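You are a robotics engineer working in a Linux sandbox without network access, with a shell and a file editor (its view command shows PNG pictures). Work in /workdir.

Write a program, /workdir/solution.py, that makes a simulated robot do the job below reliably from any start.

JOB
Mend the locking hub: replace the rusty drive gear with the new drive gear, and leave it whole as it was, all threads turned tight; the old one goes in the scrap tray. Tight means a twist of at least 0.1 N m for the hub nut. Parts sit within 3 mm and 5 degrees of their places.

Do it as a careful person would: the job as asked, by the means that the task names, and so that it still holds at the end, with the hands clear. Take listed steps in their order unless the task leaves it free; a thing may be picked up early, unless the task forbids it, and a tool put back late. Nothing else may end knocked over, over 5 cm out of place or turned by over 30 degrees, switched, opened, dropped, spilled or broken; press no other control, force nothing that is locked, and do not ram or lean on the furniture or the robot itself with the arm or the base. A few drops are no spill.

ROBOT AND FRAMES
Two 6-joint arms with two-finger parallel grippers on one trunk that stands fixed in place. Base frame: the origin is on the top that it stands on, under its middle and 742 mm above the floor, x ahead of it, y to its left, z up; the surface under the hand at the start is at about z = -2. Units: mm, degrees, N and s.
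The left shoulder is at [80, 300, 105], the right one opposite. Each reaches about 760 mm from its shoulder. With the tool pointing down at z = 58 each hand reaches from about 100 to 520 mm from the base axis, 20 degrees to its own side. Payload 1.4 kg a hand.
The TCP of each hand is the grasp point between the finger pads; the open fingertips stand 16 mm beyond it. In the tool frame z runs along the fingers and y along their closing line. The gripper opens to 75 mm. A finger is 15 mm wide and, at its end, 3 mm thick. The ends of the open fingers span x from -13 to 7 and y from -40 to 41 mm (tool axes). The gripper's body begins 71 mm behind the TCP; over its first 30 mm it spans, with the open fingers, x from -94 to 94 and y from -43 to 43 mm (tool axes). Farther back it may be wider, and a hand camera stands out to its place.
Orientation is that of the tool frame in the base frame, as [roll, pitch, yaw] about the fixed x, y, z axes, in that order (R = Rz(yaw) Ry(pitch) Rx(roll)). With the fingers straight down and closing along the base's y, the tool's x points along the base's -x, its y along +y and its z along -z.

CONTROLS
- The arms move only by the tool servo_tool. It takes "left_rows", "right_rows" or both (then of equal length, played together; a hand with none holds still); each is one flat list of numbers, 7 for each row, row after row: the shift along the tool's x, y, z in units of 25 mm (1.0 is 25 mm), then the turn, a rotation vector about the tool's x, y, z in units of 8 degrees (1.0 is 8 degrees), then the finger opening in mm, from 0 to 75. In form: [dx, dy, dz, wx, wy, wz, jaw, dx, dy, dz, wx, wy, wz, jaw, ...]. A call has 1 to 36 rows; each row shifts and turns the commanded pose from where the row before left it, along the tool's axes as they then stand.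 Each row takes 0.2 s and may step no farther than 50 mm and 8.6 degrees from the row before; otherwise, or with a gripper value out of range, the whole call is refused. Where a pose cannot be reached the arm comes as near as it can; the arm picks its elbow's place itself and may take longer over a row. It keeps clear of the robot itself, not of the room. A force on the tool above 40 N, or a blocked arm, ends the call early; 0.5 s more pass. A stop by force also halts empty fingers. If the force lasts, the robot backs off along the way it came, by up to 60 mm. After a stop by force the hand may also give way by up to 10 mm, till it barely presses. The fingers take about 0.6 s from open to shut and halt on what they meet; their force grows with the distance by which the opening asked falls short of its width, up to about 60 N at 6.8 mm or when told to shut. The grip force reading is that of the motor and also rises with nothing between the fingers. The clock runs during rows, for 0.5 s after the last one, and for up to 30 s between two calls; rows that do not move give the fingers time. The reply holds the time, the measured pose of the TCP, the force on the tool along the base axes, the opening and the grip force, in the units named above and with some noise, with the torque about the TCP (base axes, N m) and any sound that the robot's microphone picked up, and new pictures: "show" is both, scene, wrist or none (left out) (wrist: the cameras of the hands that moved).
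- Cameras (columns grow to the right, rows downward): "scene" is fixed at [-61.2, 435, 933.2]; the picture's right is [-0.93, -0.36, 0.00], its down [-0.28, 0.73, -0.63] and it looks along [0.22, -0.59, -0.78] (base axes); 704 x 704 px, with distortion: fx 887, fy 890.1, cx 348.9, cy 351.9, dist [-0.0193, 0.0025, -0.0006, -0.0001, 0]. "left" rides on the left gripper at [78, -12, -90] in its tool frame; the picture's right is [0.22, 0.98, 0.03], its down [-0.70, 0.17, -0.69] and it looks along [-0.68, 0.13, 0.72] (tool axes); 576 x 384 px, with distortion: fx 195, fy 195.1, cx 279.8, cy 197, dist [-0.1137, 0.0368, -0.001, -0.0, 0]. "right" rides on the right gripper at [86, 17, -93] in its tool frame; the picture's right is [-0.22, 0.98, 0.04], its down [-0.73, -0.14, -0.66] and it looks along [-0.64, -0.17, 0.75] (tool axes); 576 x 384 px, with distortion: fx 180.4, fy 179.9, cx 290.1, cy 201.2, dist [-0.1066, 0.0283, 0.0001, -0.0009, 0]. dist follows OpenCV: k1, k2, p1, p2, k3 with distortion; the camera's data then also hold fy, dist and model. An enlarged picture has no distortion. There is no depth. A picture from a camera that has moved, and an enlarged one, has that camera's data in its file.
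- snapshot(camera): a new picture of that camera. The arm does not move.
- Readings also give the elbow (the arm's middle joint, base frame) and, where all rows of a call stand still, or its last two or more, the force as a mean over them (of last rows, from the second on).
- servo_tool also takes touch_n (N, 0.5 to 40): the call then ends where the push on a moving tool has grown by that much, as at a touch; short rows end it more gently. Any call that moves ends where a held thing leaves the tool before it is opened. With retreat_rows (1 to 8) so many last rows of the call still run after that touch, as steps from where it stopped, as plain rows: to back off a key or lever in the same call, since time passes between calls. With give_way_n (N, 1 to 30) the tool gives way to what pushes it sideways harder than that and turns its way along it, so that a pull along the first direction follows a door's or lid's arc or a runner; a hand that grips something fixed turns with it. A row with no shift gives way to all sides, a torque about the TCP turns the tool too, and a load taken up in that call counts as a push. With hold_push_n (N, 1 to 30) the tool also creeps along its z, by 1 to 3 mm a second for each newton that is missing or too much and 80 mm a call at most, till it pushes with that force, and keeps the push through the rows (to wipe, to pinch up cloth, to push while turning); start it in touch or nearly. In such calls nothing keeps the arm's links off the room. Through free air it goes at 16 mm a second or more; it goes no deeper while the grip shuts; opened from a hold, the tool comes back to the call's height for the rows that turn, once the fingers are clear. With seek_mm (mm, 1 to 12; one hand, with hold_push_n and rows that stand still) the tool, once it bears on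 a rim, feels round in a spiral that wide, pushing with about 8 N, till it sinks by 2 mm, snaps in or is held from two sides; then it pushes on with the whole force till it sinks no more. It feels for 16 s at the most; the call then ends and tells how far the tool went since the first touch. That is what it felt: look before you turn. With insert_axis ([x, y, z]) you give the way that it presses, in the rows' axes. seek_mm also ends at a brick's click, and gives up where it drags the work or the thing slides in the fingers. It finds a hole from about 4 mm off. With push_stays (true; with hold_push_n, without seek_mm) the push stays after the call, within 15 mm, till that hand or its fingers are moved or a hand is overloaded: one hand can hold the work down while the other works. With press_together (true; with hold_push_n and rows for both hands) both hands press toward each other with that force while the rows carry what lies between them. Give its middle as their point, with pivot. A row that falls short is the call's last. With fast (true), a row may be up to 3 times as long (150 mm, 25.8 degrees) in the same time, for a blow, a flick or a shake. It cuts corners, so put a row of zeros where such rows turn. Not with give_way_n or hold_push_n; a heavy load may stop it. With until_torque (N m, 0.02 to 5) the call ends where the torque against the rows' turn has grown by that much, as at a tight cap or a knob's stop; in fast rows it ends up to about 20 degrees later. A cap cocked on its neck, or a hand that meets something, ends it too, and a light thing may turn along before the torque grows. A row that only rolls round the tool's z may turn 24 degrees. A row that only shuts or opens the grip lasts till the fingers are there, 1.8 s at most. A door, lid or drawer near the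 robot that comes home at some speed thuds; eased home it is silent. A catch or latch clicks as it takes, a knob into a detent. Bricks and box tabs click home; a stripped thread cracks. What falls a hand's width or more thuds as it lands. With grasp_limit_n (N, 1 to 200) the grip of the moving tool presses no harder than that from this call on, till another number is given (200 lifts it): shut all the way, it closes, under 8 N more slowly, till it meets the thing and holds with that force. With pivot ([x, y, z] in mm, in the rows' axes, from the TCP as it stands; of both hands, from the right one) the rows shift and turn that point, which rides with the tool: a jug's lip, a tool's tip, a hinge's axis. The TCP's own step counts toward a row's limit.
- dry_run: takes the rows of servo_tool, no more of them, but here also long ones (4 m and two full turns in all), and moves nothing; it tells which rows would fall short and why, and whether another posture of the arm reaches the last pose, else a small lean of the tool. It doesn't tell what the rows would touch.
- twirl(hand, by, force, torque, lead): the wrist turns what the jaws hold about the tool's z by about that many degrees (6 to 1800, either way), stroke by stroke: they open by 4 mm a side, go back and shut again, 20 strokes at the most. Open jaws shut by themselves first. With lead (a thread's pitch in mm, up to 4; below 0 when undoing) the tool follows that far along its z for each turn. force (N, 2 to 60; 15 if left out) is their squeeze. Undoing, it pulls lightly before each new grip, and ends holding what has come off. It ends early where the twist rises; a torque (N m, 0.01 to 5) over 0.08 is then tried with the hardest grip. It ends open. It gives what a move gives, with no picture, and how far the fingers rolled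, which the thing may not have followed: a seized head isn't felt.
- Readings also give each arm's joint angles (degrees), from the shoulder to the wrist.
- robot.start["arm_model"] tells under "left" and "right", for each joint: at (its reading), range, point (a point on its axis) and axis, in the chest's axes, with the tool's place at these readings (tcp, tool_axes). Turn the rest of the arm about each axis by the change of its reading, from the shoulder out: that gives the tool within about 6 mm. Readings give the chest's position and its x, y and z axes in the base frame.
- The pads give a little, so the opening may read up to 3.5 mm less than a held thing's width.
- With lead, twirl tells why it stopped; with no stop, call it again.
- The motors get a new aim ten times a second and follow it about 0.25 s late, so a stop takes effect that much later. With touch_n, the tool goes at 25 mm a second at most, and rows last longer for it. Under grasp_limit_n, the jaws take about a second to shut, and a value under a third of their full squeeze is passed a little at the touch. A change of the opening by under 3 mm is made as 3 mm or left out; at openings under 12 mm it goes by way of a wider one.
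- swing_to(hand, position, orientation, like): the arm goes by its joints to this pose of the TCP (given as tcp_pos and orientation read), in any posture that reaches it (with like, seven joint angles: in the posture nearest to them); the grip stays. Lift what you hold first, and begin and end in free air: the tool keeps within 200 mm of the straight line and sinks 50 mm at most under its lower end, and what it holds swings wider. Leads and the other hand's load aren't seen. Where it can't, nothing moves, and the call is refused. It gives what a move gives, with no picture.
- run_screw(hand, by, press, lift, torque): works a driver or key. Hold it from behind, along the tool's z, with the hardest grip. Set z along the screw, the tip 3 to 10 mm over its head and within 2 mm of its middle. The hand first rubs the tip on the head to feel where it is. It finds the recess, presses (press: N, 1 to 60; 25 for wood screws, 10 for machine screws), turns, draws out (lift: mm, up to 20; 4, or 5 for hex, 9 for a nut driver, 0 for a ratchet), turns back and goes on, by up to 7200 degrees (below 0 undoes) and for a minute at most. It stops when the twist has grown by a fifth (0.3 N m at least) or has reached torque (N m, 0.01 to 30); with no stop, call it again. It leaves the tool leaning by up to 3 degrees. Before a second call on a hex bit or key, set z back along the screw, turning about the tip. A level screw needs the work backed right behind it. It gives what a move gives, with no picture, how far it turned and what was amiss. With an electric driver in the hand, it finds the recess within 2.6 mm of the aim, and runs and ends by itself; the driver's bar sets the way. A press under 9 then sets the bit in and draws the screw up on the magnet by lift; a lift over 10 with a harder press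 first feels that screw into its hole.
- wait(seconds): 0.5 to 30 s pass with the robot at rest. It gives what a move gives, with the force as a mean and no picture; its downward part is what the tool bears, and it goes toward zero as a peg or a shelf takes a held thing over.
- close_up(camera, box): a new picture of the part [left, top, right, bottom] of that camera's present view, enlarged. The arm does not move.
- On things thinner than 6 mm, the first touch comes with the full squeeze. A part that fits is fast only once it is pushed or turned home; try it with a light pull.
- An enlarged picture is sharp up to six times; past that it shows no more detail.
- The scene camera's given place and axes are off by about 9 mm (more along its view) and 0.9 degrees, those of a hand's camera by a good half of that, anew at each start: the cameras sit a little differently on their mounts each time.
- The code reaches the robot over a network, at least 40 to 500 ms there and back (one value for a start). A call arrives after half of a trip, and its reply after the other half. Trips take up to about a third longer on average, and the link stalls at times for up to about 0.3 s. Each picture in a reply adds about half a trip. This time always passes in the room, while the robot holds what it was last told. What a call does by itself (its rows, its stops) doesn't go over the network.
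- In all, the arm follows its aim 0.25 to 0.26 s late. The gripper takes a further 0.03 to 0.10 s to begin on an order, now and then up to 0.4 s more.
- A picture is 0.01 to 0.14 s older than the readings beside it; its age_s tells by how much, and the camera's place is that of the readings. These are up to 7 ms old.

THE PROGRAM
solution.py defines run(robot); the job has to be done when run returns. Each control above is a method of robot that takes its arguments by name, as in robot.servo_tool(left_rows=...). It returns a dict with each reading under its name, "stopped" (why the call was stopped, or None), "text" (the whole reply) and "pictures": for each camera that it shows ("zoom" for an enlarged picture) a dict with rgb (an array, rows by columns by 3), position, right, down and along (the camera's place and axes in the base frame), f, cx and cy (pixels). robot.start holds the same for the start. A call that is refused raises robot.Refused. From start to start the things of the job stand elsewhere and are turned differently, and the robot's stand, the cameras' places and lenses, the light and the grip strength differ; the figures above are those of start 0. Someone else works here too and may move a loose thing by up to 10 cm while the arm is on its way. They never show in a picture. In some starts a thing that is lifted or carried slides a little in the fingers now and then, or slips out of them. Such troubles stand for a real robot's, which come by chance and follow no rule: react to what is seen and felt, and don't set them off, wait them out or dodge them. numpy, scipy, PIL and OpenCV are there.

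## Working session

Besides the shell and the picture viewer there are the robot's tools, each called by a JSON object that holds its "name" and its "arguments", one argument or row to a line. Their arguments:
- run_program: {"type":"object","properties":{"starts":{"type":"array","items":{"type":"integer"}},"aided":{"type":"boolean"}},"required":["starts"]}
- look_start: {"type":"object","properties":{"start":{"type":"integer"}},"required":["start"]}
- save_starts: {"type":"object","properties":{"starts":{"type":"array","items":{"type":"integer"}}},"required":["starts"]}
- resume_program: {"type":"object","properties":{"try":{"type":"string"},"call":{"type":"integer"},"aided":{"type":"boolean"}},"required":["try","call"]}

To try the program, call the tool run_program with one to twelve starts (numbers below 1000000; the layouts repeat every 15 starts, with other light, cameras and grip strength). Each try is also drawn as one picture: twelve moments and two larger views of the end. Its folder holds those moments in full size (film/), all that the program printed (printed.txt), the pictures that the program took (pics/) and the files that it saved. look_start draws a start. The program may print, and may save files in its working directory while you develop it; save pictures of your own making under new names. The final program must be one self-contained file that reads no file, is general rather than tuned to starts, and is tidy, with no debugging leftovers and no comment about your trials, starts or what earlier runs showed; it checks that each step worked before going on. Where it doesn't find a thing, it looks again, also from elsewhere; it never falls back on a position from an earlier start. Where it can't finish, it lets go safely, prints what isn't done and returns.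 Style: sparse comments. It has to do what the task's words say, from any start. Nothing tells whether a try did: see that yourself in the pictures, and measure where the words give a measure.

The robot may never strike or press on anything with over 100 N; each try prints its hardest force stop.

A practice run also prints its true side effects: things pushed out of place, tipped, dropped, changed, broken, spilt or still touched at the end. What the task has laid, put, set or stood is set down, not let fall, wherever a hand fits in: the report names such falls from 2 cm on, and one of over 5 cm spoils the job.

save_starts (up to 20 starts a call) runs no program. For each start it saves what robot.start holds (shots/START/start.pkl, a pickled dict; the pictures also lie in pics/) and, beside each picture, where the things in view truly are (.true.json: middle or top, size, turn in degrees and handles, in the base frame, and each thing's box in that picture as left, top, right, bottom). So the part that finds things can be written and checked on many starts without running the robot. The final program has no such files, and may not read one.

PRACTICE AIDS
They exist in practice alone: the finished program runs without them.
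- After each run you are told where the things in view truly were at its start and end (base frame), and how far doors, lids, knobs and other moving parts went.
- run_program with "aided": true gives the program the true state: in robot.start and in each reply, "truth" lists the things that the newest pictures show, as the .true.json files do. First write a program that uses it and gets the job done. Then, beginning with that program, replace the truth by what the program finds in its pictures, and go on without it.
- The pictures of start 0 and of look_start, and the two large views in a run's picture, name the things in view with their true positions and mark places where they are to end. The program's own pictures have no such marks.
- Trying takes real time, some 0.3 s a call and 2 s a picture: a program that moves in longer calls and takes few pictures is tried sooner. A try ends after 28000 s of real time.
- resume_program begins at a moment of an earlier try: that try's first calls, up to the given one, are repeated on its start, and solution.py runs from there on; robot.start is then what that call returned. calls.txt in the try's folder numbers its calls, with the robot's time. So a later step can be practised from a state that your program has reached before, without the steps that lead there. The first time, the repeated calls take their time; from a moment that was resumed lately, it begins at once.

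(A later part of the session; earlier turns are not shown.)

```bash
cd /workdir/dev; cat src/c_arm.py src/d_bench.py
```

```text
# ---------------------------------------------------------------- arms

JOINTS = [0, 1, 3, 4, 5, 6]
FLIP = frame(w=(0, 180, 0))
TIP = 15.5


class Stuck(Exception):
    pass


def hand(p, yaw, lean=0.):
    """A tool pose with the fingers down; the camera then looks along yaw. lean swings the fingers that way."""
    return frame(p, (0, 0, yaw)) @ FLIP @ frame(w=(0, -lean, 0))


def heading(T):
    return np.degrees(np.arctan2(-T[..., 0, 1], T[..., 1, 1]))


def between(A, B, pace=25., turn=7.):
    """Even steps from pose A to pose B, without A."""
    d = gap(A, B)
    n = int(np.ceil(max(norm(d[:3]) / pace, norm(d[3:]) / turn, 1e-6)))
    return [A @ step(d * i / n) for i in range(1, n + 1)]


class Camera:
    """The fixed camera; camera is its pose as far as known."""

    def __init__(self, robot, side):
        self.robot, self.side, self.lens = robot, side, View(robot.start["pictures"][side])
        self.mount = self.lens.told

    @property
    def camera(self):
        return self.mount

    def seen(self, picture):
        view = View(picture)
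        view.pose = self.camera
        return view

    def look(self):
        return self.seen(self.robot.snapshot(camera=self.side)["pictures"][self.side])

    def zoom(self, points):
        """An enlarged picture that holds these points, as far as they are in view."""
        box = self.lens.box(apply(inv(self.camera), points))
        return self.seen(self.robot.close_up(camera=self.side, box=box)["pictures"]["zoom"]) if box else self.look()


class Arm(Camera):
    """One arm with its camera, and a model of where the tool truly is for what the motors read."""

    # Expected size of the joints' offsets, of their sag and of the mounting's shift and turn.
    SLACK = np.array([2, 1, 1.2, 2, 2.5, 3.5, .5, .5, .5, 2, 2, 2, .15, .15, .5])
    # How far each joint trails its aim.
    FRICTION = np.array([.22, .38, .43, .3, .25, .35])

    def __init__(self, robot, side):
        super().__init__(robot, side)
        model, chest = robot.start["arm_model"][side], np.array(robot.start["chest position"])
        self.zero, self.limits = np.array(model["at"])[JOINTS], np.array(model["range"])[JOINTS]
        self.points, axes = np.array(model["point"])[JOINTS] + chest, np.array(model["axis"])[JOINTS]
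        self.axes = axes / norm(axes, axis=1, keepdims=True)
        self.twists = np.zeros((6, 4, 4))
        self.twists[:, :3, :3] = np.cross(np.eye(3), self.axes[:, None])
        self.twists[:, :3, 3] = np.cross(self.points, self.axes)
        self.tool = frame(model["tcp"] + chest)
        self.tool[:3, :3] = Rotation.from_matrix(np.array(model["tool_axes"]).T).as_matrix()
        self.base = self.points[0, :2]
        self.errors, self.rest, self.sightings, self.barred = np.zeros(len(self.SLACK)), np.eye(4), [], []
        self.jaw, self.load, self.hold, self.width = 75., None, None, 0.
        self.take(robot.start)
        self.aim = self.meant = self.q
        self.mount = inv(self.read) @ self.lens.told

    def take(self, reply):
        get = lambda name: np.array(reply[f"{self.side}_{name}"], float)
        self.read = frame(get("tcp_pos"))
        self.read[:3, :3] = Rotation.from_euler("xyz", get("orientation"), degrees=True).as_matrix()
        self.q = self.solve(self.read, get("joint angles")[JOINTS])[0]
        self.opening, self.force, self.torque = float(get("opening")), get("contact_force"), get("torque")
        return reply

    def chain(self, q):
        """The tool's pose and a point on and the direction of each joint's axis; q may be a stack."""
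        a = np.radians(q - self.zero)[..., None, None]
        links = np.eye(4) + np.sin(a) * self.twists + (1 - np.cos(a)) * (self.twists @ self.twists)
        for i in range(1, 6):
            links[..., i, :, :] = links[..., i - 1, :, :] @ links[..., i, :, :]
        turned = lambda v: (links[..., :3, :3] @ v[..., None])[..., 0]
        return links[..., 5, :, :] @ self.tool, turned(self.points) + links[..., :3, 3], turned(self.axes)

    def solve(self, goal, q):
        for _ in range(30):
            T, points, axes = self.chain(q)
            turn = np.cross(T[..., :3, :3], goal[..., :3, :3], axis=-2).sum(-1) / 2
            miss = np.concatenate([goal[..., :3, 3] - T[..., :3, 3], 200 * turn], -1)
            if abs(miss).max() < .005:
                break
            J = np.concatenate([np.cross(axes, T[..., None, :3, 3] - points), 200 * axes], -1)
            change = np.degrees(np.linalg.solve(J @ J.swapaxes(-1, -2) + 25 * np.eye(6), J @ miss[..., None])[..., 0])
            q = q + change / np.maximum(1, abs(change).max(-1, keepdims=True) / 25)
        return q, norm(miss, axis=-1) < .1

    def offsets(self, q, errors):
        _, points, axes = self.chain(q)
        arms = (points[..., 5:, :] + points[..., [2, 3, 5], :]) / 2 - points[..., 1:4, :]
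        offsets = errors[:6] + 0 * q
        offsets[..., 1:4] -= errors[6:9] * np.cross(axes[..., 1:4, :], arms)[..., 2] / 200
        return offsets

    def truly(self, q, errors):
        return step(errors[9:15]) @ self.chain(q + self.offsets(q, errors))[0]

    def pose_at(self, q):
        return self.truly(q, self.errors) @ self.rest

    @property
    def pose(self):
        return self.pose_at(self.q)

    @property
    def camera(self):
        return self.pose @ self.mount

    def joints_for(self, goal, spare=1.5):
        """The readings that truly put the tool at goal (may be a stack), and whether they are in range."""
        goal = inv(step(self.errors[9:15])) @ np.asarray(goal) @ inv(self.rest)
        out = bearing(np.moveaxis(goal[..., :2, 3] - self.base, -1, 0))
        q = np.array([0, 10, 100, 70, 90, 0.]) + 0 * out[..., None]
        q[..., 0], q[..., 5] = out * self.axes[0, 2], wrap(heading(goal) - out) * np.sign(self.axes[5, 2])
        bent, solved = self.solve(goal, q)
        q = bent - self.offsets(bent - self.offsets(bent, self.errors), self.errors)
        return q, solved & ((q > self.limits[:, 0] + spare) & (q < self.limits[:, 1] - spare)).all(-1)

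    def above(self, pose, rise):
        """The pose raised by so much, or by as much as the arm can."""
        poses = [raised(pose, dz) for dz in np.linspace(0, rise, 25)]
        return poses[max(0, np.cumprod(self.joints_for(poses, spare=0)[1]).sum() - 1)]

    def follow(self, path, start=None, **options):
        """Runs through joint angles, each aimed ahead by what friction holds back."""
        q = self.q if start is None else start
        lead, aim, rows = self.aim - q, self.chain(self.aim)[0], []
        for onward in path:
            way, q = onward - q, onward
            ease = np.where((way * lead > 0) & (abs(lead) > self.FRICTION), 2, .6)
            lead = lead + (np.sign(way) * self.FRICTION - lead) * np.minimum(1, abs(way) / ease)
            for ahead in between(aim, self.chain(q + lead)[0], 48, 25 if options.get("fast") else 8.4):
                rows.append(gap(aim, ahead))
                aim = ahead
        far, self.meant, self.aim = abs(q - self.q) > 2, q, q + lead
        stopped = self.play(rows + [np.zeros(6)], **options)
        if norm(self.force) < 3.5 and norm(self.torque) < .15:
            log("   #miss", (self.q - self.meant) * far, np.round(lead / self.FRICTION, 1) * far)
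            lead = self.aim - self.q + .3 * far * (self.q - self.meant)
            self.aim = self.q + np.clip(lead, -self.FRICTION - 1.5, self.FRICTION + 1.5)
        return stopped

    def play(self, rows, **options):
        """Tells whether the rows ended early for a harmless reason."""
        for i in range(0, len(rows), 36):
            flat = [float(x) for row in rows[i:i + 36] for x in (*row[:3] / 25, *row[3:] / 8, self.jaw)]
            reply = self.take(self.robot.servo_tool(**{f"{self.side}_rows": flat}, **options))
            barred = "the robot's body" in reply["text"]
            self.barred += [self.meant] * barred
            if reply["stopped"] or "out of reach" in reply["text"]:
                self.aim = self.meant = self.q
            slipped = "left the tool" in reply["text"]
            if self.load:
                thing, self.load.pose = self.load, self.pose @ self.hold
                if slipped or self.opening < self.width - 7:
                    self.load, thing.lost = None, True
                    raise Stuck(f"the {thing.name} slipped out of the fingers")
            if barred:
                raise Stuck("the arm would meet the robot's body")
            if reply["stopped"] and not slipped and "torque" not in reply["stopped"]:
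                raise Stuck(reply["stopped"])
            if self.aim is self.q:
                return bool(reply["stopped"])
        return False

    def move(self, *goals, pace=25., turn=7., start=None, **options):
        """Leads the tool along straight lines through true poses."""
        poses = [self.pose_at(self.q if start is None else start)]
        for goal in goals:
            poses += between(poses[-1], goal, pace, turn)
        path, fine = self.joints_for(poses[1:], spare=-1)
        if not fine.all():
            raise Stuck("a place is out of the arm's reach")
        return self.follow(path, start, **options)

    def press(self, *goals, pace=2.5, **options):
        """Moves the aim on from where it was; the soft joints give about 1 N for each mm held back."""
        return self.move(*goals, pace=pace, start=self.meant, **options)

    def settle(self, goal, within=.5, tries=3):
        for _ in range(tries):
            miss = gap(self.pose, goal)
            if norm(miss[:3]) > within or norm(miss[3:]) > .5 + within / 2:
                self.move(goal, pace=10)

    def relax(self):
        poses = [self.chain(self.aim)[0]]
        poses += between(poses[0], self.read, 5)
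        self.aim = self.meant = self.q.copy()
        self.play([gap(*pair) for pair in zip(poses, poses[1:])])

    def grip(self, jaw, force=200):
        self.jaw = float(np.clip(jaw, 0, 75))
        self.play([np.zeros(6)], grasp_limit_n=force)

    def let_go(self, by=12):
        self.load = None
        self.grip(self.opening + by)

    def seen(self, picture):
        view = super().seen(picture)
        for hull in finger_hulls(self.opening):
            view.cover(apply(inv(self.mount), hull))
        return view

    def finger_shot(self):
        half = self.opening / 2
        corners = [[x, side * y, z] for x, y, z in ((14, half, 25), (7, half + 18, -45)) for side in (1, -1)]
        view = self.zoom(apply(self.pose, corners))
        view.pose, view.open[:] = inv(self.read) @ view.told, 1
        return view, lambda eye: finger_edges(eye, 2 * half)

    def elbow_room(self, q):
        """How far a stack of postures is from folding onto the arm's own foot, or from any that was refused."""
        wrist = self.chain(q)[0] @ (-30, 0, -100, 1)
        refused = [3 * (abs(q - barred).max(1) - 8) for barred in self.barred]
        return np.min([norm(wrist[:, :2] - self.base, axis=1) - 134, *refused], 0)

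    def balls(self, q, jaw=None):
        """Balls (x, y, z, r) that cover the hand and the forearm at a stack of joint angles."""
        balls = np.vstack([hand_balls(self.opening if jaw is None else jaw), [*self.mount[:3, 3], 26]])
        points = self.chain(q)[1]
        along = np.linspace(0, 1, 6)[:, None]
        links = np.concatenate([points[:, 2:3] + along * (points[:, 3:4] - points[:, 2:3]), points[:, 4:5]], 1)
        return np.concatenate([carried(self.pose_at(q), balls), np.insert(links, 3, 38, axis=2)], 1)


# ---------------------------------------------------------------- the bench

CELL = 4.
CELLS = np.stack(np.meshgrid(np.arange(-400, 701, CELL), np.arange(-852, 853, CELL), indexing="ij"), -1)
# The robot's own mast and shoulders, with the room that it keeps round them, as solids with their yaw added.
ROBOT = np.array([(0, 0, 0, 0, 64, 60, 0), (0, 0, 0, 0, 52, 120, 0), (-15, 0, 0, 0, 34, 330, 0), (-50, 0, 20, 20, 25, 2000, 0)]
                 + [(60, y, 0, *size, 0) for y in (-300, 300) for size in ((0, 52, 150), (90, 45, 60))], float)


def cell_of(points):
    at = np.clip(np.round((points[..., :2] - CELLS[0, 0]) / CELL).astype(int), 0, np.array(CELLS.shape[:2]) - 1)
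    return at[..., 0], at[..., 1]


def beside(points, solids):
    """The level distance of each point from each solid."""
    solids = solids.astype(np.float32)
    d = points[..., None, :2].astype(np.float32) - solids[:, :2]
    c, s = polar(1, solids[:, 6])
    u = abs(d[..., 0] * c + d[..., 1] * s) - solids[:, 2]
    v = abs(d[..., 1] * c - d[..., 0] * s) - solids[:, 3]
    return np.hypot(np.maximum(u, 0), np.maximum(v, 0)) + np.minimum(np.maximum(u, v), 0) - solids[:, 4]


def thread(postures):
    """Small, even steps through a list of postures."""
    legs = [np.linspace(a, b, int(abs((b - a) / [5, 5, 5, 5, 5, 7]).max()) + 2)[1:] for a, b in zip(postures, postures[1:])]
    return np.vstack([postures[0], *legs])


def apart(side, above):
    """The distance from the nearest of some upright prisms, given the level and the upward one from each."""
    return (np.hypot(np.maximum(side, 0), np.maximum(above, 0)) + np.minimum(np.maximum(side, above), 0)).min(-1)


class Bench:
    """What stands on the table, and ways for the hands round it."""

    # Postures to pass through: distance from the shoulder, height and lean.
    PERCHES = [(200, 205, 13), (290, 200, 14), (200, 250, 26), (360, 200, 24), (420, 200, 34), (300, 270, 32)]
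    # Anything unknown is taken to rise steeply from its near side, in terraces at these depths.
    TERRACES = np.arange(0, 140, 8)
    BLOCKED = 5000

    def __init__(self, arms):
        self.arms, self.things, self.level = arms, [], 0.
        self.bare = (abs(CELLS[..., 0] - 160) < 160) & (abs(CELLS[..., 1]) < 520)
        self.room = np.full(self.bare.shape + self.TERRACES.shape, 100, np.float16)

    def cells(self, height=0.):
        return np.insert(CELLS, 2, self.level + height, axis=2)

    def votes(self, view):
        """Above zero where this view shows bare table, below zero where it shows something else."""
        cells = self.cells()
        uv = view.pixels(cells)
        bare = view.sample(uv, view.bare(cells[self.bare]))
        return view.shows(uv) * (bare - .3) / norm(cells - view.pose[:3, 3], axis=2) ** 3

    def chart(self, bare):
        self.bare = bare
        solids = self.solids()
        known = (bare | [beside(row, solids).min(-1) < 14 for row in CELLS]).astype(np.uint8)
        known = cv2.morphologyEx(known, cv2.MORPH_CLOSE, np.ones((3, 3)))
        behind, depth = known == 0, 0
        for back in np.arange(0, self.TERRACES[-1] + CELL, CELL):
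            behind &= known[cell_of(CELLS - back * unit(CELLS))] == 0
            depth += CELL * behind
        within = lambda mask: CELL * cv2.distanceTransform(mask.astype(np.uint8), cv2.DIST_L2, 5).clip(0, 200)
        self.room = np.stack([(within(depth <= d) - within(depth > d)).astype(np.float16) for d in self.TERRACES], -1)

    def tray_in(self, views):
        """The largest red oblong that these views show on the table, or None."""
        tray = np.zeros(self.bare.shape, np.uint8)
        for view in views:
            red = (tones(view.img)[..., RED] > .27) * view.open
            tray |= np.minimum(*(view.sample(uv, red) * view.shows(uv) for uv in map(view.pixels, map(self.cells, (5, 28)))))
        tray = cv2.morphologyEx(tray * (sum(map(self.votes, views)) < 0), cv2.MORPH_OPEN, np.ones((3, 3)))
        patches = cv2.findContours(tray, cv2.RETR_EXTERNAL, cv2.CHAIN_APPROX_SIMPLE)[0]
        for patch in sorted(patches, key=cv2.contourArea, reverse=True):
            hull = (CELL * cv2.convexHull(patch)[:, 0, ::-1] + CELLS[0, 0]).astype(np.float32)
            middle, (a, b), yaw = cv2.minAreaRect(hull)
            if min(a, b) > 90 and max(a, b) < 240 and cv2.contourArea(hull) > .8 * a * b:
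                tray = Thing(tray_kind(a / 2, b / 2), frame([*middle, self.level], (0, 0, yaw)))
                if self.bare[abs(beside(CELLS, tray.solids()[:1])[..., 0] - 25) < 10].mean() > .3:
                    return tray
        return None

    def room_at(self, points):
        """How far these points lie from anything unknown; below zero within it."""
        return self.room[..., 0][cell_of(points)].astype(float)

    def solids(self, skip=()):
        skip = [*skip] + [arm.load for arm in self.arms]
        return np.vstack([ROBOT] + [thing.solids() for thing in self.things if thing not in skip and not thing.lost])

    def leeway(self, balls):
        """The gap to anything unknown, which is shunned but not barred, as it may well be flat."""
        above = balls[..., 2:3] - self.level - 32 - 1.9 * self.TERRACES
        return (apart(self.room[cell_of(balls)], above) - balls[..., 3]).min(-1)

    def clearance(self, arm, q, jaw=None, skip=(), under_way=False):
        """The least gap round the hand at each of a stack of joint angles."""
        balls = arm.balls(q, jaw)
        if under_way and arm.load:
            hull = apply(arm.hold, arm.load.hull(-1))
            balls = np.concatenate([balls, carried(arm.pose_at(q), np.insert(hull, 3, 2, axis=1))], 1)
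        solids = self.solids(skip)
        gaps = apart(beside(balls, solids), balls[..., 2:3] - solids[:, 5])
        if under_way:
            other = self.other(arm)
            far = other.balls(other.q[None])[0]
            far = np.vstack([far[far[:, 3] > 5], [*other.pose[:3, 3], 55]])
            to_other = (norm(balls[..., None, :3] - far[:, :3], axis=-1) - far[:, 3] - 20).min(-1)
            gaps = np.min([gaps, to_other, balls[..., 2] - self.level], 0)
        return np.min([(gaps - balls[..., 3]).min(-1), np.maximum(self.leeway(balls), 3.5), arm.elbow_room(q)], 0)

    def other(self, arm):
        return self.arms[arm is self.arms[0]]

    def ease(self, arm, tools, jaw, rise, skip=(), wary=False):
        """How well the hand fits at each of these poses and on its way down to them; -inf where it doesn't."""
        (low, fine), (high, also) = (arm.joints_for(raised(tools, dz), spare) for dz, spare in ((0, 3), (rise, .5)))
        worth, fine = np.full(len(tools), -np.inf), fine & also
        if fine.any():
            gaps = np.minimum(*(self.clearance(arm, q[fine], jaw, skip) for q in (low, high)))
            stretch = np.maximum(abs(norm(tools[fine, :2, 3] - arm.base, axis=1) - 250), 50)
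            balls = arm.balls(low[fine], jaw)
            into, over = np.maximum([-self.leeway(balls), (balls[..., 3] - self.room_at(balls)).max(-1)], 0)
            cost = .05 * abs(low[fine, 5]) + .12 * stretch + 5 * into + .15 * over
            worth[fine] = np.where((gaps > .8) & (into * wary < 3), 10 * np.clip(gaps, 0, 30) ** .5 - cost, -np.inf)
        return worth

    def perch(self, arm, out, roll, index=0):
        r, z, lean = self.PERCHES[index]
        return np.r_[arm.joints_for(hand([*arm.base + polar(r, out), z], out, lean))[0][:5], roll]

    def vantages(self, arm, point):
        """Three postures from which the hand's camera sees this point from different sides."""
        out = bearing(point[:2] - arm.base)
        perches = [self.perch(arm, out + swing, 0, i)[:5] for i in range(4) for swing in range(-45, 46, 15)]
        q = np.array([np.r_[perch, roll] for perch in perches for roll in range(-105, 106, 15)])
        P = inv(arm.pose_at(q) @ arm.mount) @ np.r_[point, 1]
        fine = (abs(arm.lens.project(P) / arm.lens.size - (.5, .32)) < (.2, .16)).all(1) & (abs(q[:, 0]) < 140)
        if fine.any():
            fine[fine] = self.clearance(arm, q[fine], 75, under_way=True) > 15
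        q, far = q[fine], P[fine, 2]
        return q[[np.argmin(far + way * q[:, 5] + abs(q[:, 5])) for way in (0, 3, -3)]] if len(q) else []

    def hazard(self, arm, path):
        """What it costs that a path comes nearer to things than it need; BLOCKED and more where it meets them."""
        fine = np.repeat(path, 2, 0)
        fine = (fine[1:] + fine[:-1]) / 2
        gaps = self.clearance(arm, fine, max(arm.jaw, arm.opening), under_way=True)
        gone = np.r_[0, np.cumsum(norm(np.diff(arm.pose_at(fine)[:, :3, 3], axis=0), axis=1))]
        need = np.minimum(22, np.minimum(gaps[0] + .12 * gone, gaps[-1] + .12 * (gone[-1] - gone)) - 2)
        short, leeway = np.maximum(need - gaps, 0), self.leeway(arm.balls(path))
        return (10 * short.max() + 10 * short.mean() + 5 * max(0, min(0, *leeway[[0, -1]]) - leeway.min())
                + self.BLOCKED * (gaps.min() < min(.5, gaps[0] - 1)))

    def route(self, arm, goal):
        """A path of joint angles to goal: the best of some plain ways, bent at random while that clears it."""
        perches = [self.perch(arm, 0, 0, i)[1:5] for i in range(len(self.PERCHES))]
        over = lambda q: [[]] + [[np.r_[q[0], perch, q[5]]] for perch in perches]
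        ahead = [np.r_[q[0] / 2, perches[0], q[5]] for q in (arm.q, goal)]
        line = arm.pose_at(np.linspace(arm.q, goal, 7))
        hops, fine = arm.joints_for([raised(pose, line[:, 2, 3].max() + dz - pose[2, 3]) for pose in line for dz in (12, 25)])
        ways = [[q] for q in hops[fine]] + [a + b + c for b in ([], ahead) for a in over(arm.q) for c in over(goal)]
        cost, chosen = np.inf, None
        for path in sorted((thread([arm.q, *vias, goal]) for vias in ways), key=len):
            if len(path) < cost and (other := len(path) + self.hazard(arm, path)) < cost:
                cost, chosen = other, path
        vias = chosen[np.linspace(0, len(chosen) - 1, 12).round().astype(int)][1:-1]
        for _ in range(400):
            if cost < len(chosen) + 40:
                break
            bend = np.exp(-((np.arange(10) - RNG.uniform(0, 9)) / RNG.uniform(1, 3)) ** 2)
            bent = np.clip(vias + np.outer(bend, RNG.normal(0, (4, 5, 5, 7, 7, 15))), *(arm.limits + (1, -1)).T)
            path = thread([arm.q, *bent, goal])
            if (other := len(path) + self.hazard(arm, path)) < cost:
                cost, chosen, vias = other, path, bent
        if cost > self.BLOCKED:
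            raise Stuck("there is no clear way for the hand")
        return chosen[1:]

    def lead(self, arm, q):
        if arm.jaw < arm.opening - 5 and not arm.load:
            arm.grip(arm.jaw)
        arm.follow(self.route(arm, np.clip(q, arm.limits[:, 0] + .5, arm.limits[:, 1] - .5)))

    def go(self, arm, q):
        self.withdraw(self.other(arm))
        self.lead(arm, q)

    def travel(self, arm, goal):
        q, fine = arm.joints_for(goal, spare=-1)
        if not fine:
            raise Stuck("a place is out of the arm's reach")
        self.go(arm, q)

    def withdraw(self, arm):
        home = self.perch(arm, 25 * np.sign(arm.base[1]), 0)
        if abs(arm.q - home).max() > 8:
            self.lead(arm, home)

    def stand_clear(self):
        for arm in self.arms:
            self.withdraw(arm)
```

```bash
cd /workdir/dev; cat src/e_eyes.py
```

```text
# ---------------------------------------------------------------- finding things

def recognise(view, thing, middle):
    """Fits a thing that may lie any way up near this point."""
    model, fits = thing.model(), []
    upended = frame((0, 0, thing.height), (180, 0, 0))

    def refined(guesses, reach, pitch, count, doubt):
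        return best(align([(view, model)], hint.pose, doubt, 24) for hint in scan(view, model, guesses, reach, pitch, count))

    for tilts, wobble, bonus in (({0: 1}, .7, .04), ({180: 1}, .7, 0), ({102 if thing.kind is NUT else 90: 30}, 3, 0),
                                 ({15: 6, 32: 10, 50: 14, 70: 18}, 6, -.04)):
        lies = np.array([lie @ spin(a) for lie in thing.lies(middle, tilts) for a in range(0, 360, 95)])
        facing = lies[:, :3, 2] @ (view.pose[:3, 3] - middle) > 0
        for side in np.unique(facing):
            rough = refined(lies[facing == side], 9, 1.5, 4, [3, 3, 3, wobble, wobble, 5])
            spins = [rough.pose @ spin(a) for a in range(0, thing.kind.period, 5)]
            fit = best([rough, refined(spins, 2, 1, 3, [2, 2, 2, wobble, wobble, 3])])
            fits.append(Fit(fit.share + bonus, fit.pose))
    share, pose = best(fits)
    return Fit(share, pose @ upended if tilt(pose) > 95 and thing.kind not in (NUT, CAP) else pose)


def hung(cap, tilts, spins, spot, floor, eye):
    """Poses of the cap on a floor of this height, such that the eye sees its dial toward spot."""
    poses = []
    for lie in cap.lies((0, 0, 0), tilts):
        for pose in (lie @ spin(a) for a in spins):
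            dial = apply(pose, (0, 0, CAP.waist * cap.size))
            z = floor + dial[2] - apply(pose, cap.hull())[:, 2].min()
            poses.append(frame(eye + (spot - eye) * (z - eye[2]) / (spot[2] - eye[2]) - dial) @ pose)
    return poses


def recognise_cap(view, cap, hint):
    """Fits the cap any way up, with its dial near where hint has it."""
    shots, rough, fits = [(view, cap.model())], scaled(cap_rough, cap.size), []
    spot, floor = apply(hint, (0, 0, CAP.waist * cap.size)), apply(hint, cap.hull())[:, 2].min()
    for tilts in ({0: 8}, {90: 24}, {20: 6, 45: 12, 70: 16, 110: 16}, {135: 12, 158: 8, 180: 4}):
        hints = scan(view, rough, hung(cap, tilts, STUD_ANGLES, spot, floor, view.pose[:3, 3]), 12, 4, 4)
        fits += [align(shots, hint.pose, [5] * 6, 120) for hint in hints]
    for count in (4, 1):
        fits += [align(shots, fit.pose @ spin(a), [4] * 6, 120)
                 for fit in sorted(fits, key=lambda fit: -fit.share)[:count] for a in STUD_ANGLES]
    return best(fits)


class Surveyor:
    """Finds the hub, learns from it where the hands truly are, and keeps track of the loose things."""

    SEEN = .3

    def __init__(self, robot):
        self.scene, self.arms = Camera(robot, "scene"), [Arm(robot, side) for side in ("left", "right")]
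        self.bench = Bench(self.arms)
        self.hub = self.cap = self.tray = self.arm = None

    def look_outs(self, arms):
        """Takes each hand round the table, and yields it wherever it has a new view."""
        for arm in arms:
            for swing, roll in ((55, 90), (0, 90), (-55, 90), (-55, -90), (0, -90), (55, -90)):
                self.bench.go(arm, self.bench.perch(arm, swing * np.sign(arm.base[1]), roll))
                yield arm
            self.bench.withdraw(arm)

    def survey(self):
        bench = self.bench
        for arm in self.arms:
            out, arm.sightings = bearing(arm.pose[:2, 3] - arm.base), []
            if arm.pose[2, 3] < 145:
                arm.move(hand([*arm.base + polar(210, out), 150], out))
        taken = [(arm, arm.q, arm.look()) for arm in self.look_outs(self.arms)]
        views = [self.scene.look()] + [view for _, _, view in taken]
        self.find_hub(views)
        for arm in self.arms:
            if arm is not self.arm:
                bench.withdraw(self.arm)
                self.calibrate(arm, bench.vantages(arm, self.hub.spot(40)[:3, 3]))
                bench.withdraw(arm)
        fit = self.behold(self.scene, 15)
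        if fit.share > self.SEEN:
            self.scene.mount = views[0].pose = self.hub.pose @ inv(fit.pose) @ self.scene.camera
        for arm, q, view in taken:
            view.pose = arm.pose_at(q) @ arm.mount
            keep("look", arm, view)
        keep("look", None, views[0])
        bench.level = self.hub.spot(-1)[2, 3]
        bench.chart(sum(map(bench.votes, views)) > 0)
        return views

    # ---- the hub, and where the hands are

    def find_hub(self, views):
        bench = self.bench
        self.hub = hub = Thing(HUB, np.eye(4))
        bench.things, self.cap = [hub], None
        bare = sum(map(bench.votes, views)) > 0
        for group in (views[:1], views[1:]):
            for hint in self.hints(group, hub, (200, 0), 520)[:2]:
                hub.pose = hint.pose
                bench.chart(bare)
                self.arm = arm = min(self.arms, key=lambda arm: norm(arm.base - hub.at[:2]))
                out = bearing(hub.at[:2] - arm.base)
                lean = max(0, norm(hub.at[:2] - arm.base) - 280) / 6
                above = (arm.joints_for(frame(hub.at + (0, 0, z), (*polar(lean + more, out - 90), 0)) @ hand((0, 0, 0), out + yaw))[0]
                         for z, yaw, more in ((208, 0, 15), (183, 65, 7), (183, -65, 7), (172, 0, 5)))
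                if lean < 25 and self.calibrate(arm, above):
                    return
                bench.withdraw(arm)
        raise Stuck("the hub wasn't found")

    def calibrate(self, arm, postures):
        fingers = []
        for q, jaw in zip(postures, (75, 40, 20, 60)):
            arm.jaw = jaw
            self.bench.go(arm, q)
            fingers.append(arm.finger_shot())
            hints = scan(*fingers[-1], [frame((0, 0, z)) for z in range(-12, 13, 3)], 18, 1.5)
            fit = best(align(fingers, hint.pose, [3, 2, 3, .5, .5, .5], 40) for hint in hints)
            arm.mount = inv(fit.pose) @ fingers[-1][0].pose
            log("fingers", fit.share, gap(np.eye(4), fit.pose))
            first = not self.arm.sightings
            fit = self.behold(arm, 8 if arm.sightings else 18, range(0, 360, 90 if first else 360))
            if fit.share > self.SEEN:
                if first:
                    self.hub.pose = frame(self.hub.at, (0, 0, bearing(fit.pose[:2, 0])))
                camera = inv(fit.pose) @ arm.camera
                camera[:3, 3] /= self.hub.size
                arm.sightings.append((arm.q, camera))
                self.refit()
            elif first:
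                break
        return len(arm.sightings) > 0

    def refit(self):
        """Explains all sightings of the hub by errors of the arms and by the hub's place and size."""
        hub, count = self.hub, len(Arm.SLACK)
        placed = lambda x: (hub.pose @ frame(x[:3], (0, 0, x[3])), hub.size + x[4] / 100)

        def misses(x):
            (pose, size), out = placed(x), [x[:5] / [30, 30, 10, 10, 8]]
            for arm, errors in zip(self.arms, x[5:].reshape(-1, count)):
                noise = np.repeat([.3, .1] if arm is self.arm else [1, .2], 3)
                out += [gap(arm.truly(q, errors) @ arm.mount, pose @ frame(C[:3, 3] * (size - 1)) @ C) / noise
                        for q, C in arm.sightings] + [errors / Arm.SLACK]
            return np.concatenate(out)

        x = least_squares(misses, np.concatenate([np.zeros(5)] + [arm.errors for arm in self.arms]), max_nfev=6).x
        hub.pose, size = placed(x)
        hub.resize(size)
        for arm, errors in zip(self.arms, x[5:].reshape(-1, count)):
            arm.errors, arm.rest = errors, np.eye(4)
        log("refit", hub.at, hub.yaw, round(hub.size * 100, 1), norm(misses(np.r_[np.zeros(5), x[5:]])))

    def behold(self, eye, doubt=3., turns=(0,)):
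        """Fits the hub to a picture of its whole and one of its top."""
        hub = self.hub
        model = hub.model(capped=not self.cap or norm(self.cap.at - self.cap.seat[:3, 3]) < 10, dial=not self.cap)

        def shot(pose, *rings):
            view = eye.zoom(apply(pose, hub.size * np.vstack([ring(r, z, 12)[:, :3] for r, z in rings])))
            if eye is not self.scene and eye.load:
                view.cover(apply(inv(eye.mount) @ eye.hold, eye.load.hull()))
            return view, model

        shots, guesses = [shot(hub.pose, (124 + 2 * doubt, 0), (39 + 2 * doubt, 120))], [hub.pose]
        if doubt > 4:
            hints = scan(shots[0][0], scaled(hub_rough, hub.size), [hub.pose @ spin(a) for a in range(-12, 13, 4)], 4 * doubt, 4, 2)
            guesses = [hint.pose @ spin(a) for hint in hints for a in turns[:2]]
        rough = best(align(shots, guess, [doubt] * 3 + [.5 + doubt / 6] * 3, 200) for guess in guesses)
        shots.append(shot(rough.pose, (48, 112)))
        fit = best(align(shots, rough.pose @ spin(a), [1, 1, 1, .5, .5, .5]) for a in turns)
        log("behold", eye.side, rough.share, fit.share, gap(hub.pose, fit.pose))
        keep("hub", None, shots[0][0], fit=fit.pose, s=hub.size, skip=doubt < 4 and fit.share > .5)
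        return fit

    def sight(self, arm):
        """Corrects what is left of the hand's error where it now stands."""
        for doubt in (3, 8):
            fit = self.behold(arm, doubt)
            if fit.share > .4:
                arm.rest = arm.rest @ inv(arm.pose) @ self.hub.pose @ inv(fit.pose) @ arm.pose
                return
        raise Stuck("the hub isn't to be seen")

    # ---- loose things

    def hints(self, views, thing, near, reach, tilts=None):
        """The likeliest poses of a thing, by its rough outline."""
        pitch, turns = (8, range(0, 90, 10)) if thing is self.hub else (3, (0,))
        tiles = np.unique(np.round((CELLS[::5, ::5] - near) / (24 * pitch)).reshape(-1, 2), axis=0) * 24 * pitch
        tiles = np.insert(tiles[norm(tiles, axis=1) < reach] + near, 2, self.bench.level, axis=1)
        tiles = tiles[np.minimum(*(norm(tiles[:, :2] - arm.base, axis=1) for arm in self.arms)) < 520]
        lies = [spin(a) for a in turns]
        if tilts:
            lies += thing.lies((0, 0, min(thing.radius, 30)), tilts)
            tiles = np.r_[tiles, [self.hub.spot(z, 30, a)[:3, 3] for z in (45, 85) for a in range(45, 360, 90)]]
        rough, found = scaled(thing.kind.rough, thing.size), []
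        for view in views:
            eye = view.pose[:3, 3]
            shown = (abs(view.pixels(tiles) / view.size - .5) < .6).all(1) & (norm(tiles - eye, axis=1) < 3.5 * eye[2])
            for tile in tiles[shown]:
                share, pose = scan(view, rough, frame(tile) @ lies, 12 * pitch, pitch, 1)[0]
                pose = pose if thing is self.hub else self.grounded(thing, pose, eye)
                if pose is not None and (tilts or pose[2, 3] < self.bench.level + 3):
                    found.append(Fit(share, pose))
            view.known_slopes.clear()
        found.sort(key=lambda fit: -fit.share)
        places = np.array([fit.pose[:2, 3] for fit in found])
        return [fit for i, fit in enumerate(found[:30]) if (norm(places[:i] - places[i], axis=1) > thing.radius + 6).all()]

    def dial_hints(self, view):
        """The likeliest poses of the cap, by the small red patches in view."""
        cap, level, eye, found = self.cap, self.bench.level, view.pose[:3, 3], []
        red = cv2.morphologyEx((tones(view.img)[..., RED] > .27) * view.open, cv2.MORPH_CLOSE, np.ones((5, 5)))
        stats, middles = cv2.connectedComponentsWithStats(red)[2:]
        for area, spot in zip(stats[1:, cv2.CC_STAT_AREA], view.ground(middles[1:], level + 30)):
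            if 40 < area * (apply(inv(view.pose), spot)[2] / view.f[0]) ** 2 < 5000 and norm(spot) < 800:
                poses = [self.grounded(cap, pose, eye) for pose in hung(cap, {0: 7, 90: 20, 158: 5}, [0], spot, level, eye)]
                poses = [pose for pose in poses if pose is not None]
                found += scan(view, scaled(cap_rough, cap.size), poses, 12, 4, 1) if poses else []
        return sorted(found, key=lambda fit: -fit.share)

    def grounded(self, thing, pose, eye):
        """Slides a pose along the line of sight to where something bears it; None if the thing can't be there."""
        bench, middle = self.bench, apply(pose, (0, 0, thing.height / 2))
        ray = (middle - eye) / (middle[2] - eye[2])
        alike = (NUT, SPRING) if thing.kind is NUT else (NEW_GEAR, OLD_GEAR) if thing.kind.edges is gear_edges else ()
        if any(norm(np.cross(other.middle - eye, unit(ray))) < other.radius + 2
               for other in bench.things if other is not thing and other.kind in alike):
            return None
        heights, solids = bench.level + np.arange(120, -1, -2), bench.solids([thing])
        points = eye + np.outer(heights + middle[2] - apply(pose, thing.hull())[:, 2].min() - eye[2], ray)
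        floors = np.where(beside(points, solids) < thing.radius / 3, solids[:, 5], bench.level).max(1)
        first = np.argmax(heights <= floors + 1)
        return frame(points[first] - middle) @ pose if first and bench.room_at(points[first]) > -max(36, 1.5 * thing.radius) else None

    def inspect(self, eye, thing, guess, reach=10., turn=180., doubt=None, sure=None):
        """Looks closely for a thing near guess, and notes its pose if it is there."""
        view, model = eye.zoom(apply(guess, thing.hull(reach + 2))), thing.model()
        turn, doubt = min(turn, thing.kind.period / 2), doubt or ((2, 2, 2, 5, 5, 8) if tilt(guess) > 9 else (1, 1, 2, .7, .7, 3))
        guesses = [guess] + [hint.pose for hint in scan(view, model, [guess @ spin(a) for a in np.arange(-turn, turn + 1, 5)], reach, 1)]
        fit = best(align([(view, model)], pose, doubt, 40) for pose in guesses)
        log("inspect", thing.name, eye.side, fit.share, gap(guess, fit.pose))
        keep(thing.name, None, view, fit=fit.pose, guess=guess, s=thing.size, hub=self.hub.pose, share=fit.share)
        found = fit.share > (sure or (.23 if reach < 5 else .34))
        if found:
            thing.pose = fit.pose
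        return found

    def discern(self, eye, thing, hint):
        """Looks closely for a thing that may lie any way up."""
        middle = apply(hint, (0, 0, thing.height / 2))
        view = eye.zoom(middle + max(1.2 * thing.radius + 10, 1.7 * thing.radius - 2) * np.r_[np.eye(3), -np.eye(3)])
        fit = recognise_cap(view, thing, hint) if thing is self.cap else recognise(view, thing, middle)
        log("discern", thing.name, eye.side, fit.share, middle, apply(fit.pose, (0, 0, thing.height / 2)), tilt(fit.pose), truth_of(thing.name, self.hub, middle))
        keep("dis " + thing.name, None, view, fit=fit.pose, guess=hint, s=thing.size, hub=self.hub.pose, share=fit.share, middle=middle)
        return fit

    def outlooks(self, places):
        """Yields cameras, each with the place and reach of its search: first nearby, then all round the table."""
        bench = self.bench
        for place in places:
            yield from ((arm, place, 110) for arm in self.arms if norm(arm.pose[:2, 3] - place) < 40)
            arm = min(self.arms, key=lambda arm: norm(arm.base - place) - 100 * (arm is self.arm))
            bench.withdraw(bench.other(arm))
            for q in bench.vantages(arm, np.r_[place, bench.level]):
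                arm.jaw = 75
                bench.go(arm, q)
                yield arm, place, 220
            yield self.scene, place, 220
        bench.stand_clear()
        for eye in chain([self.scene], self.look_outs(sorted(self.arms, key=lambda arm: arm is not self.arm))):
            yield eye, (100, 0), 900

    def search(self, thing, places=None):
        """Finds a thing that isn't where it was, content with less the longer it takes."""
        found = Fit(0, None)
        for count, (eye, near, reach) in enumerate(self.outlooks([thing.at[:2]] if places is None else places)):
            view = eye.look()
            if thing.kind in (NUT, SPRING):
                view.only_golden()
            if thing is self.cap:
                hints = self.dial_hints(view)[:3] + (self.hints([view], thing, near, reach, {90: 16})[:2] if count > 2 else [])
            else:
                hints = self.hints([view], thing, near, reach)[:2]
                if thing.lost or thing.tumbled or count > 3:
                    hints += self.hints([view], thing, near, reach, {50: 6, 100: 8})[:3]
            keep("wide " + thing.name, None, view, hints=[tuple(h) for h in hints], near=near, reach=reach, things=[(t.name, t.pose) for t in self.bench.things])
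            for hint in hints:
                if hint.share > max(.12, best(hints).share / 2) and found.share < .5:
                    fit = self.discern(eye, thing, hint.pose)
                    if self.grounded(thing, fit.pose, eye.camera[:3, 3]) is not None:
                        found = best([found, fit])
            if found.share > max(.32, .47 - .04 * count):
                thing.pose, thing.lost = found.pose, False
                return
        raise Stuck(f"the {thing.name} wasn't found")

    def find_tray(self, views):
        """Notes where the tray is; if these views don't show it, looks round the table."""
        bench = self.bench
        tray = bench.tray_in(views) or bench.tray_in([eye.look() for eye in chain(self.look_outs(self.arms), [self.scene])])
        if not tray:
            raise Stuck("the scrap tray wasn't found")
        bench.things, self.tray = [thing for thing in bench.things if thing is not self.tray] + [tray], tray
        bench.chart(bench.bare)
        log("tray", tray.at, tray.yaw, tray.shape[0, 2:4] * 2)
```

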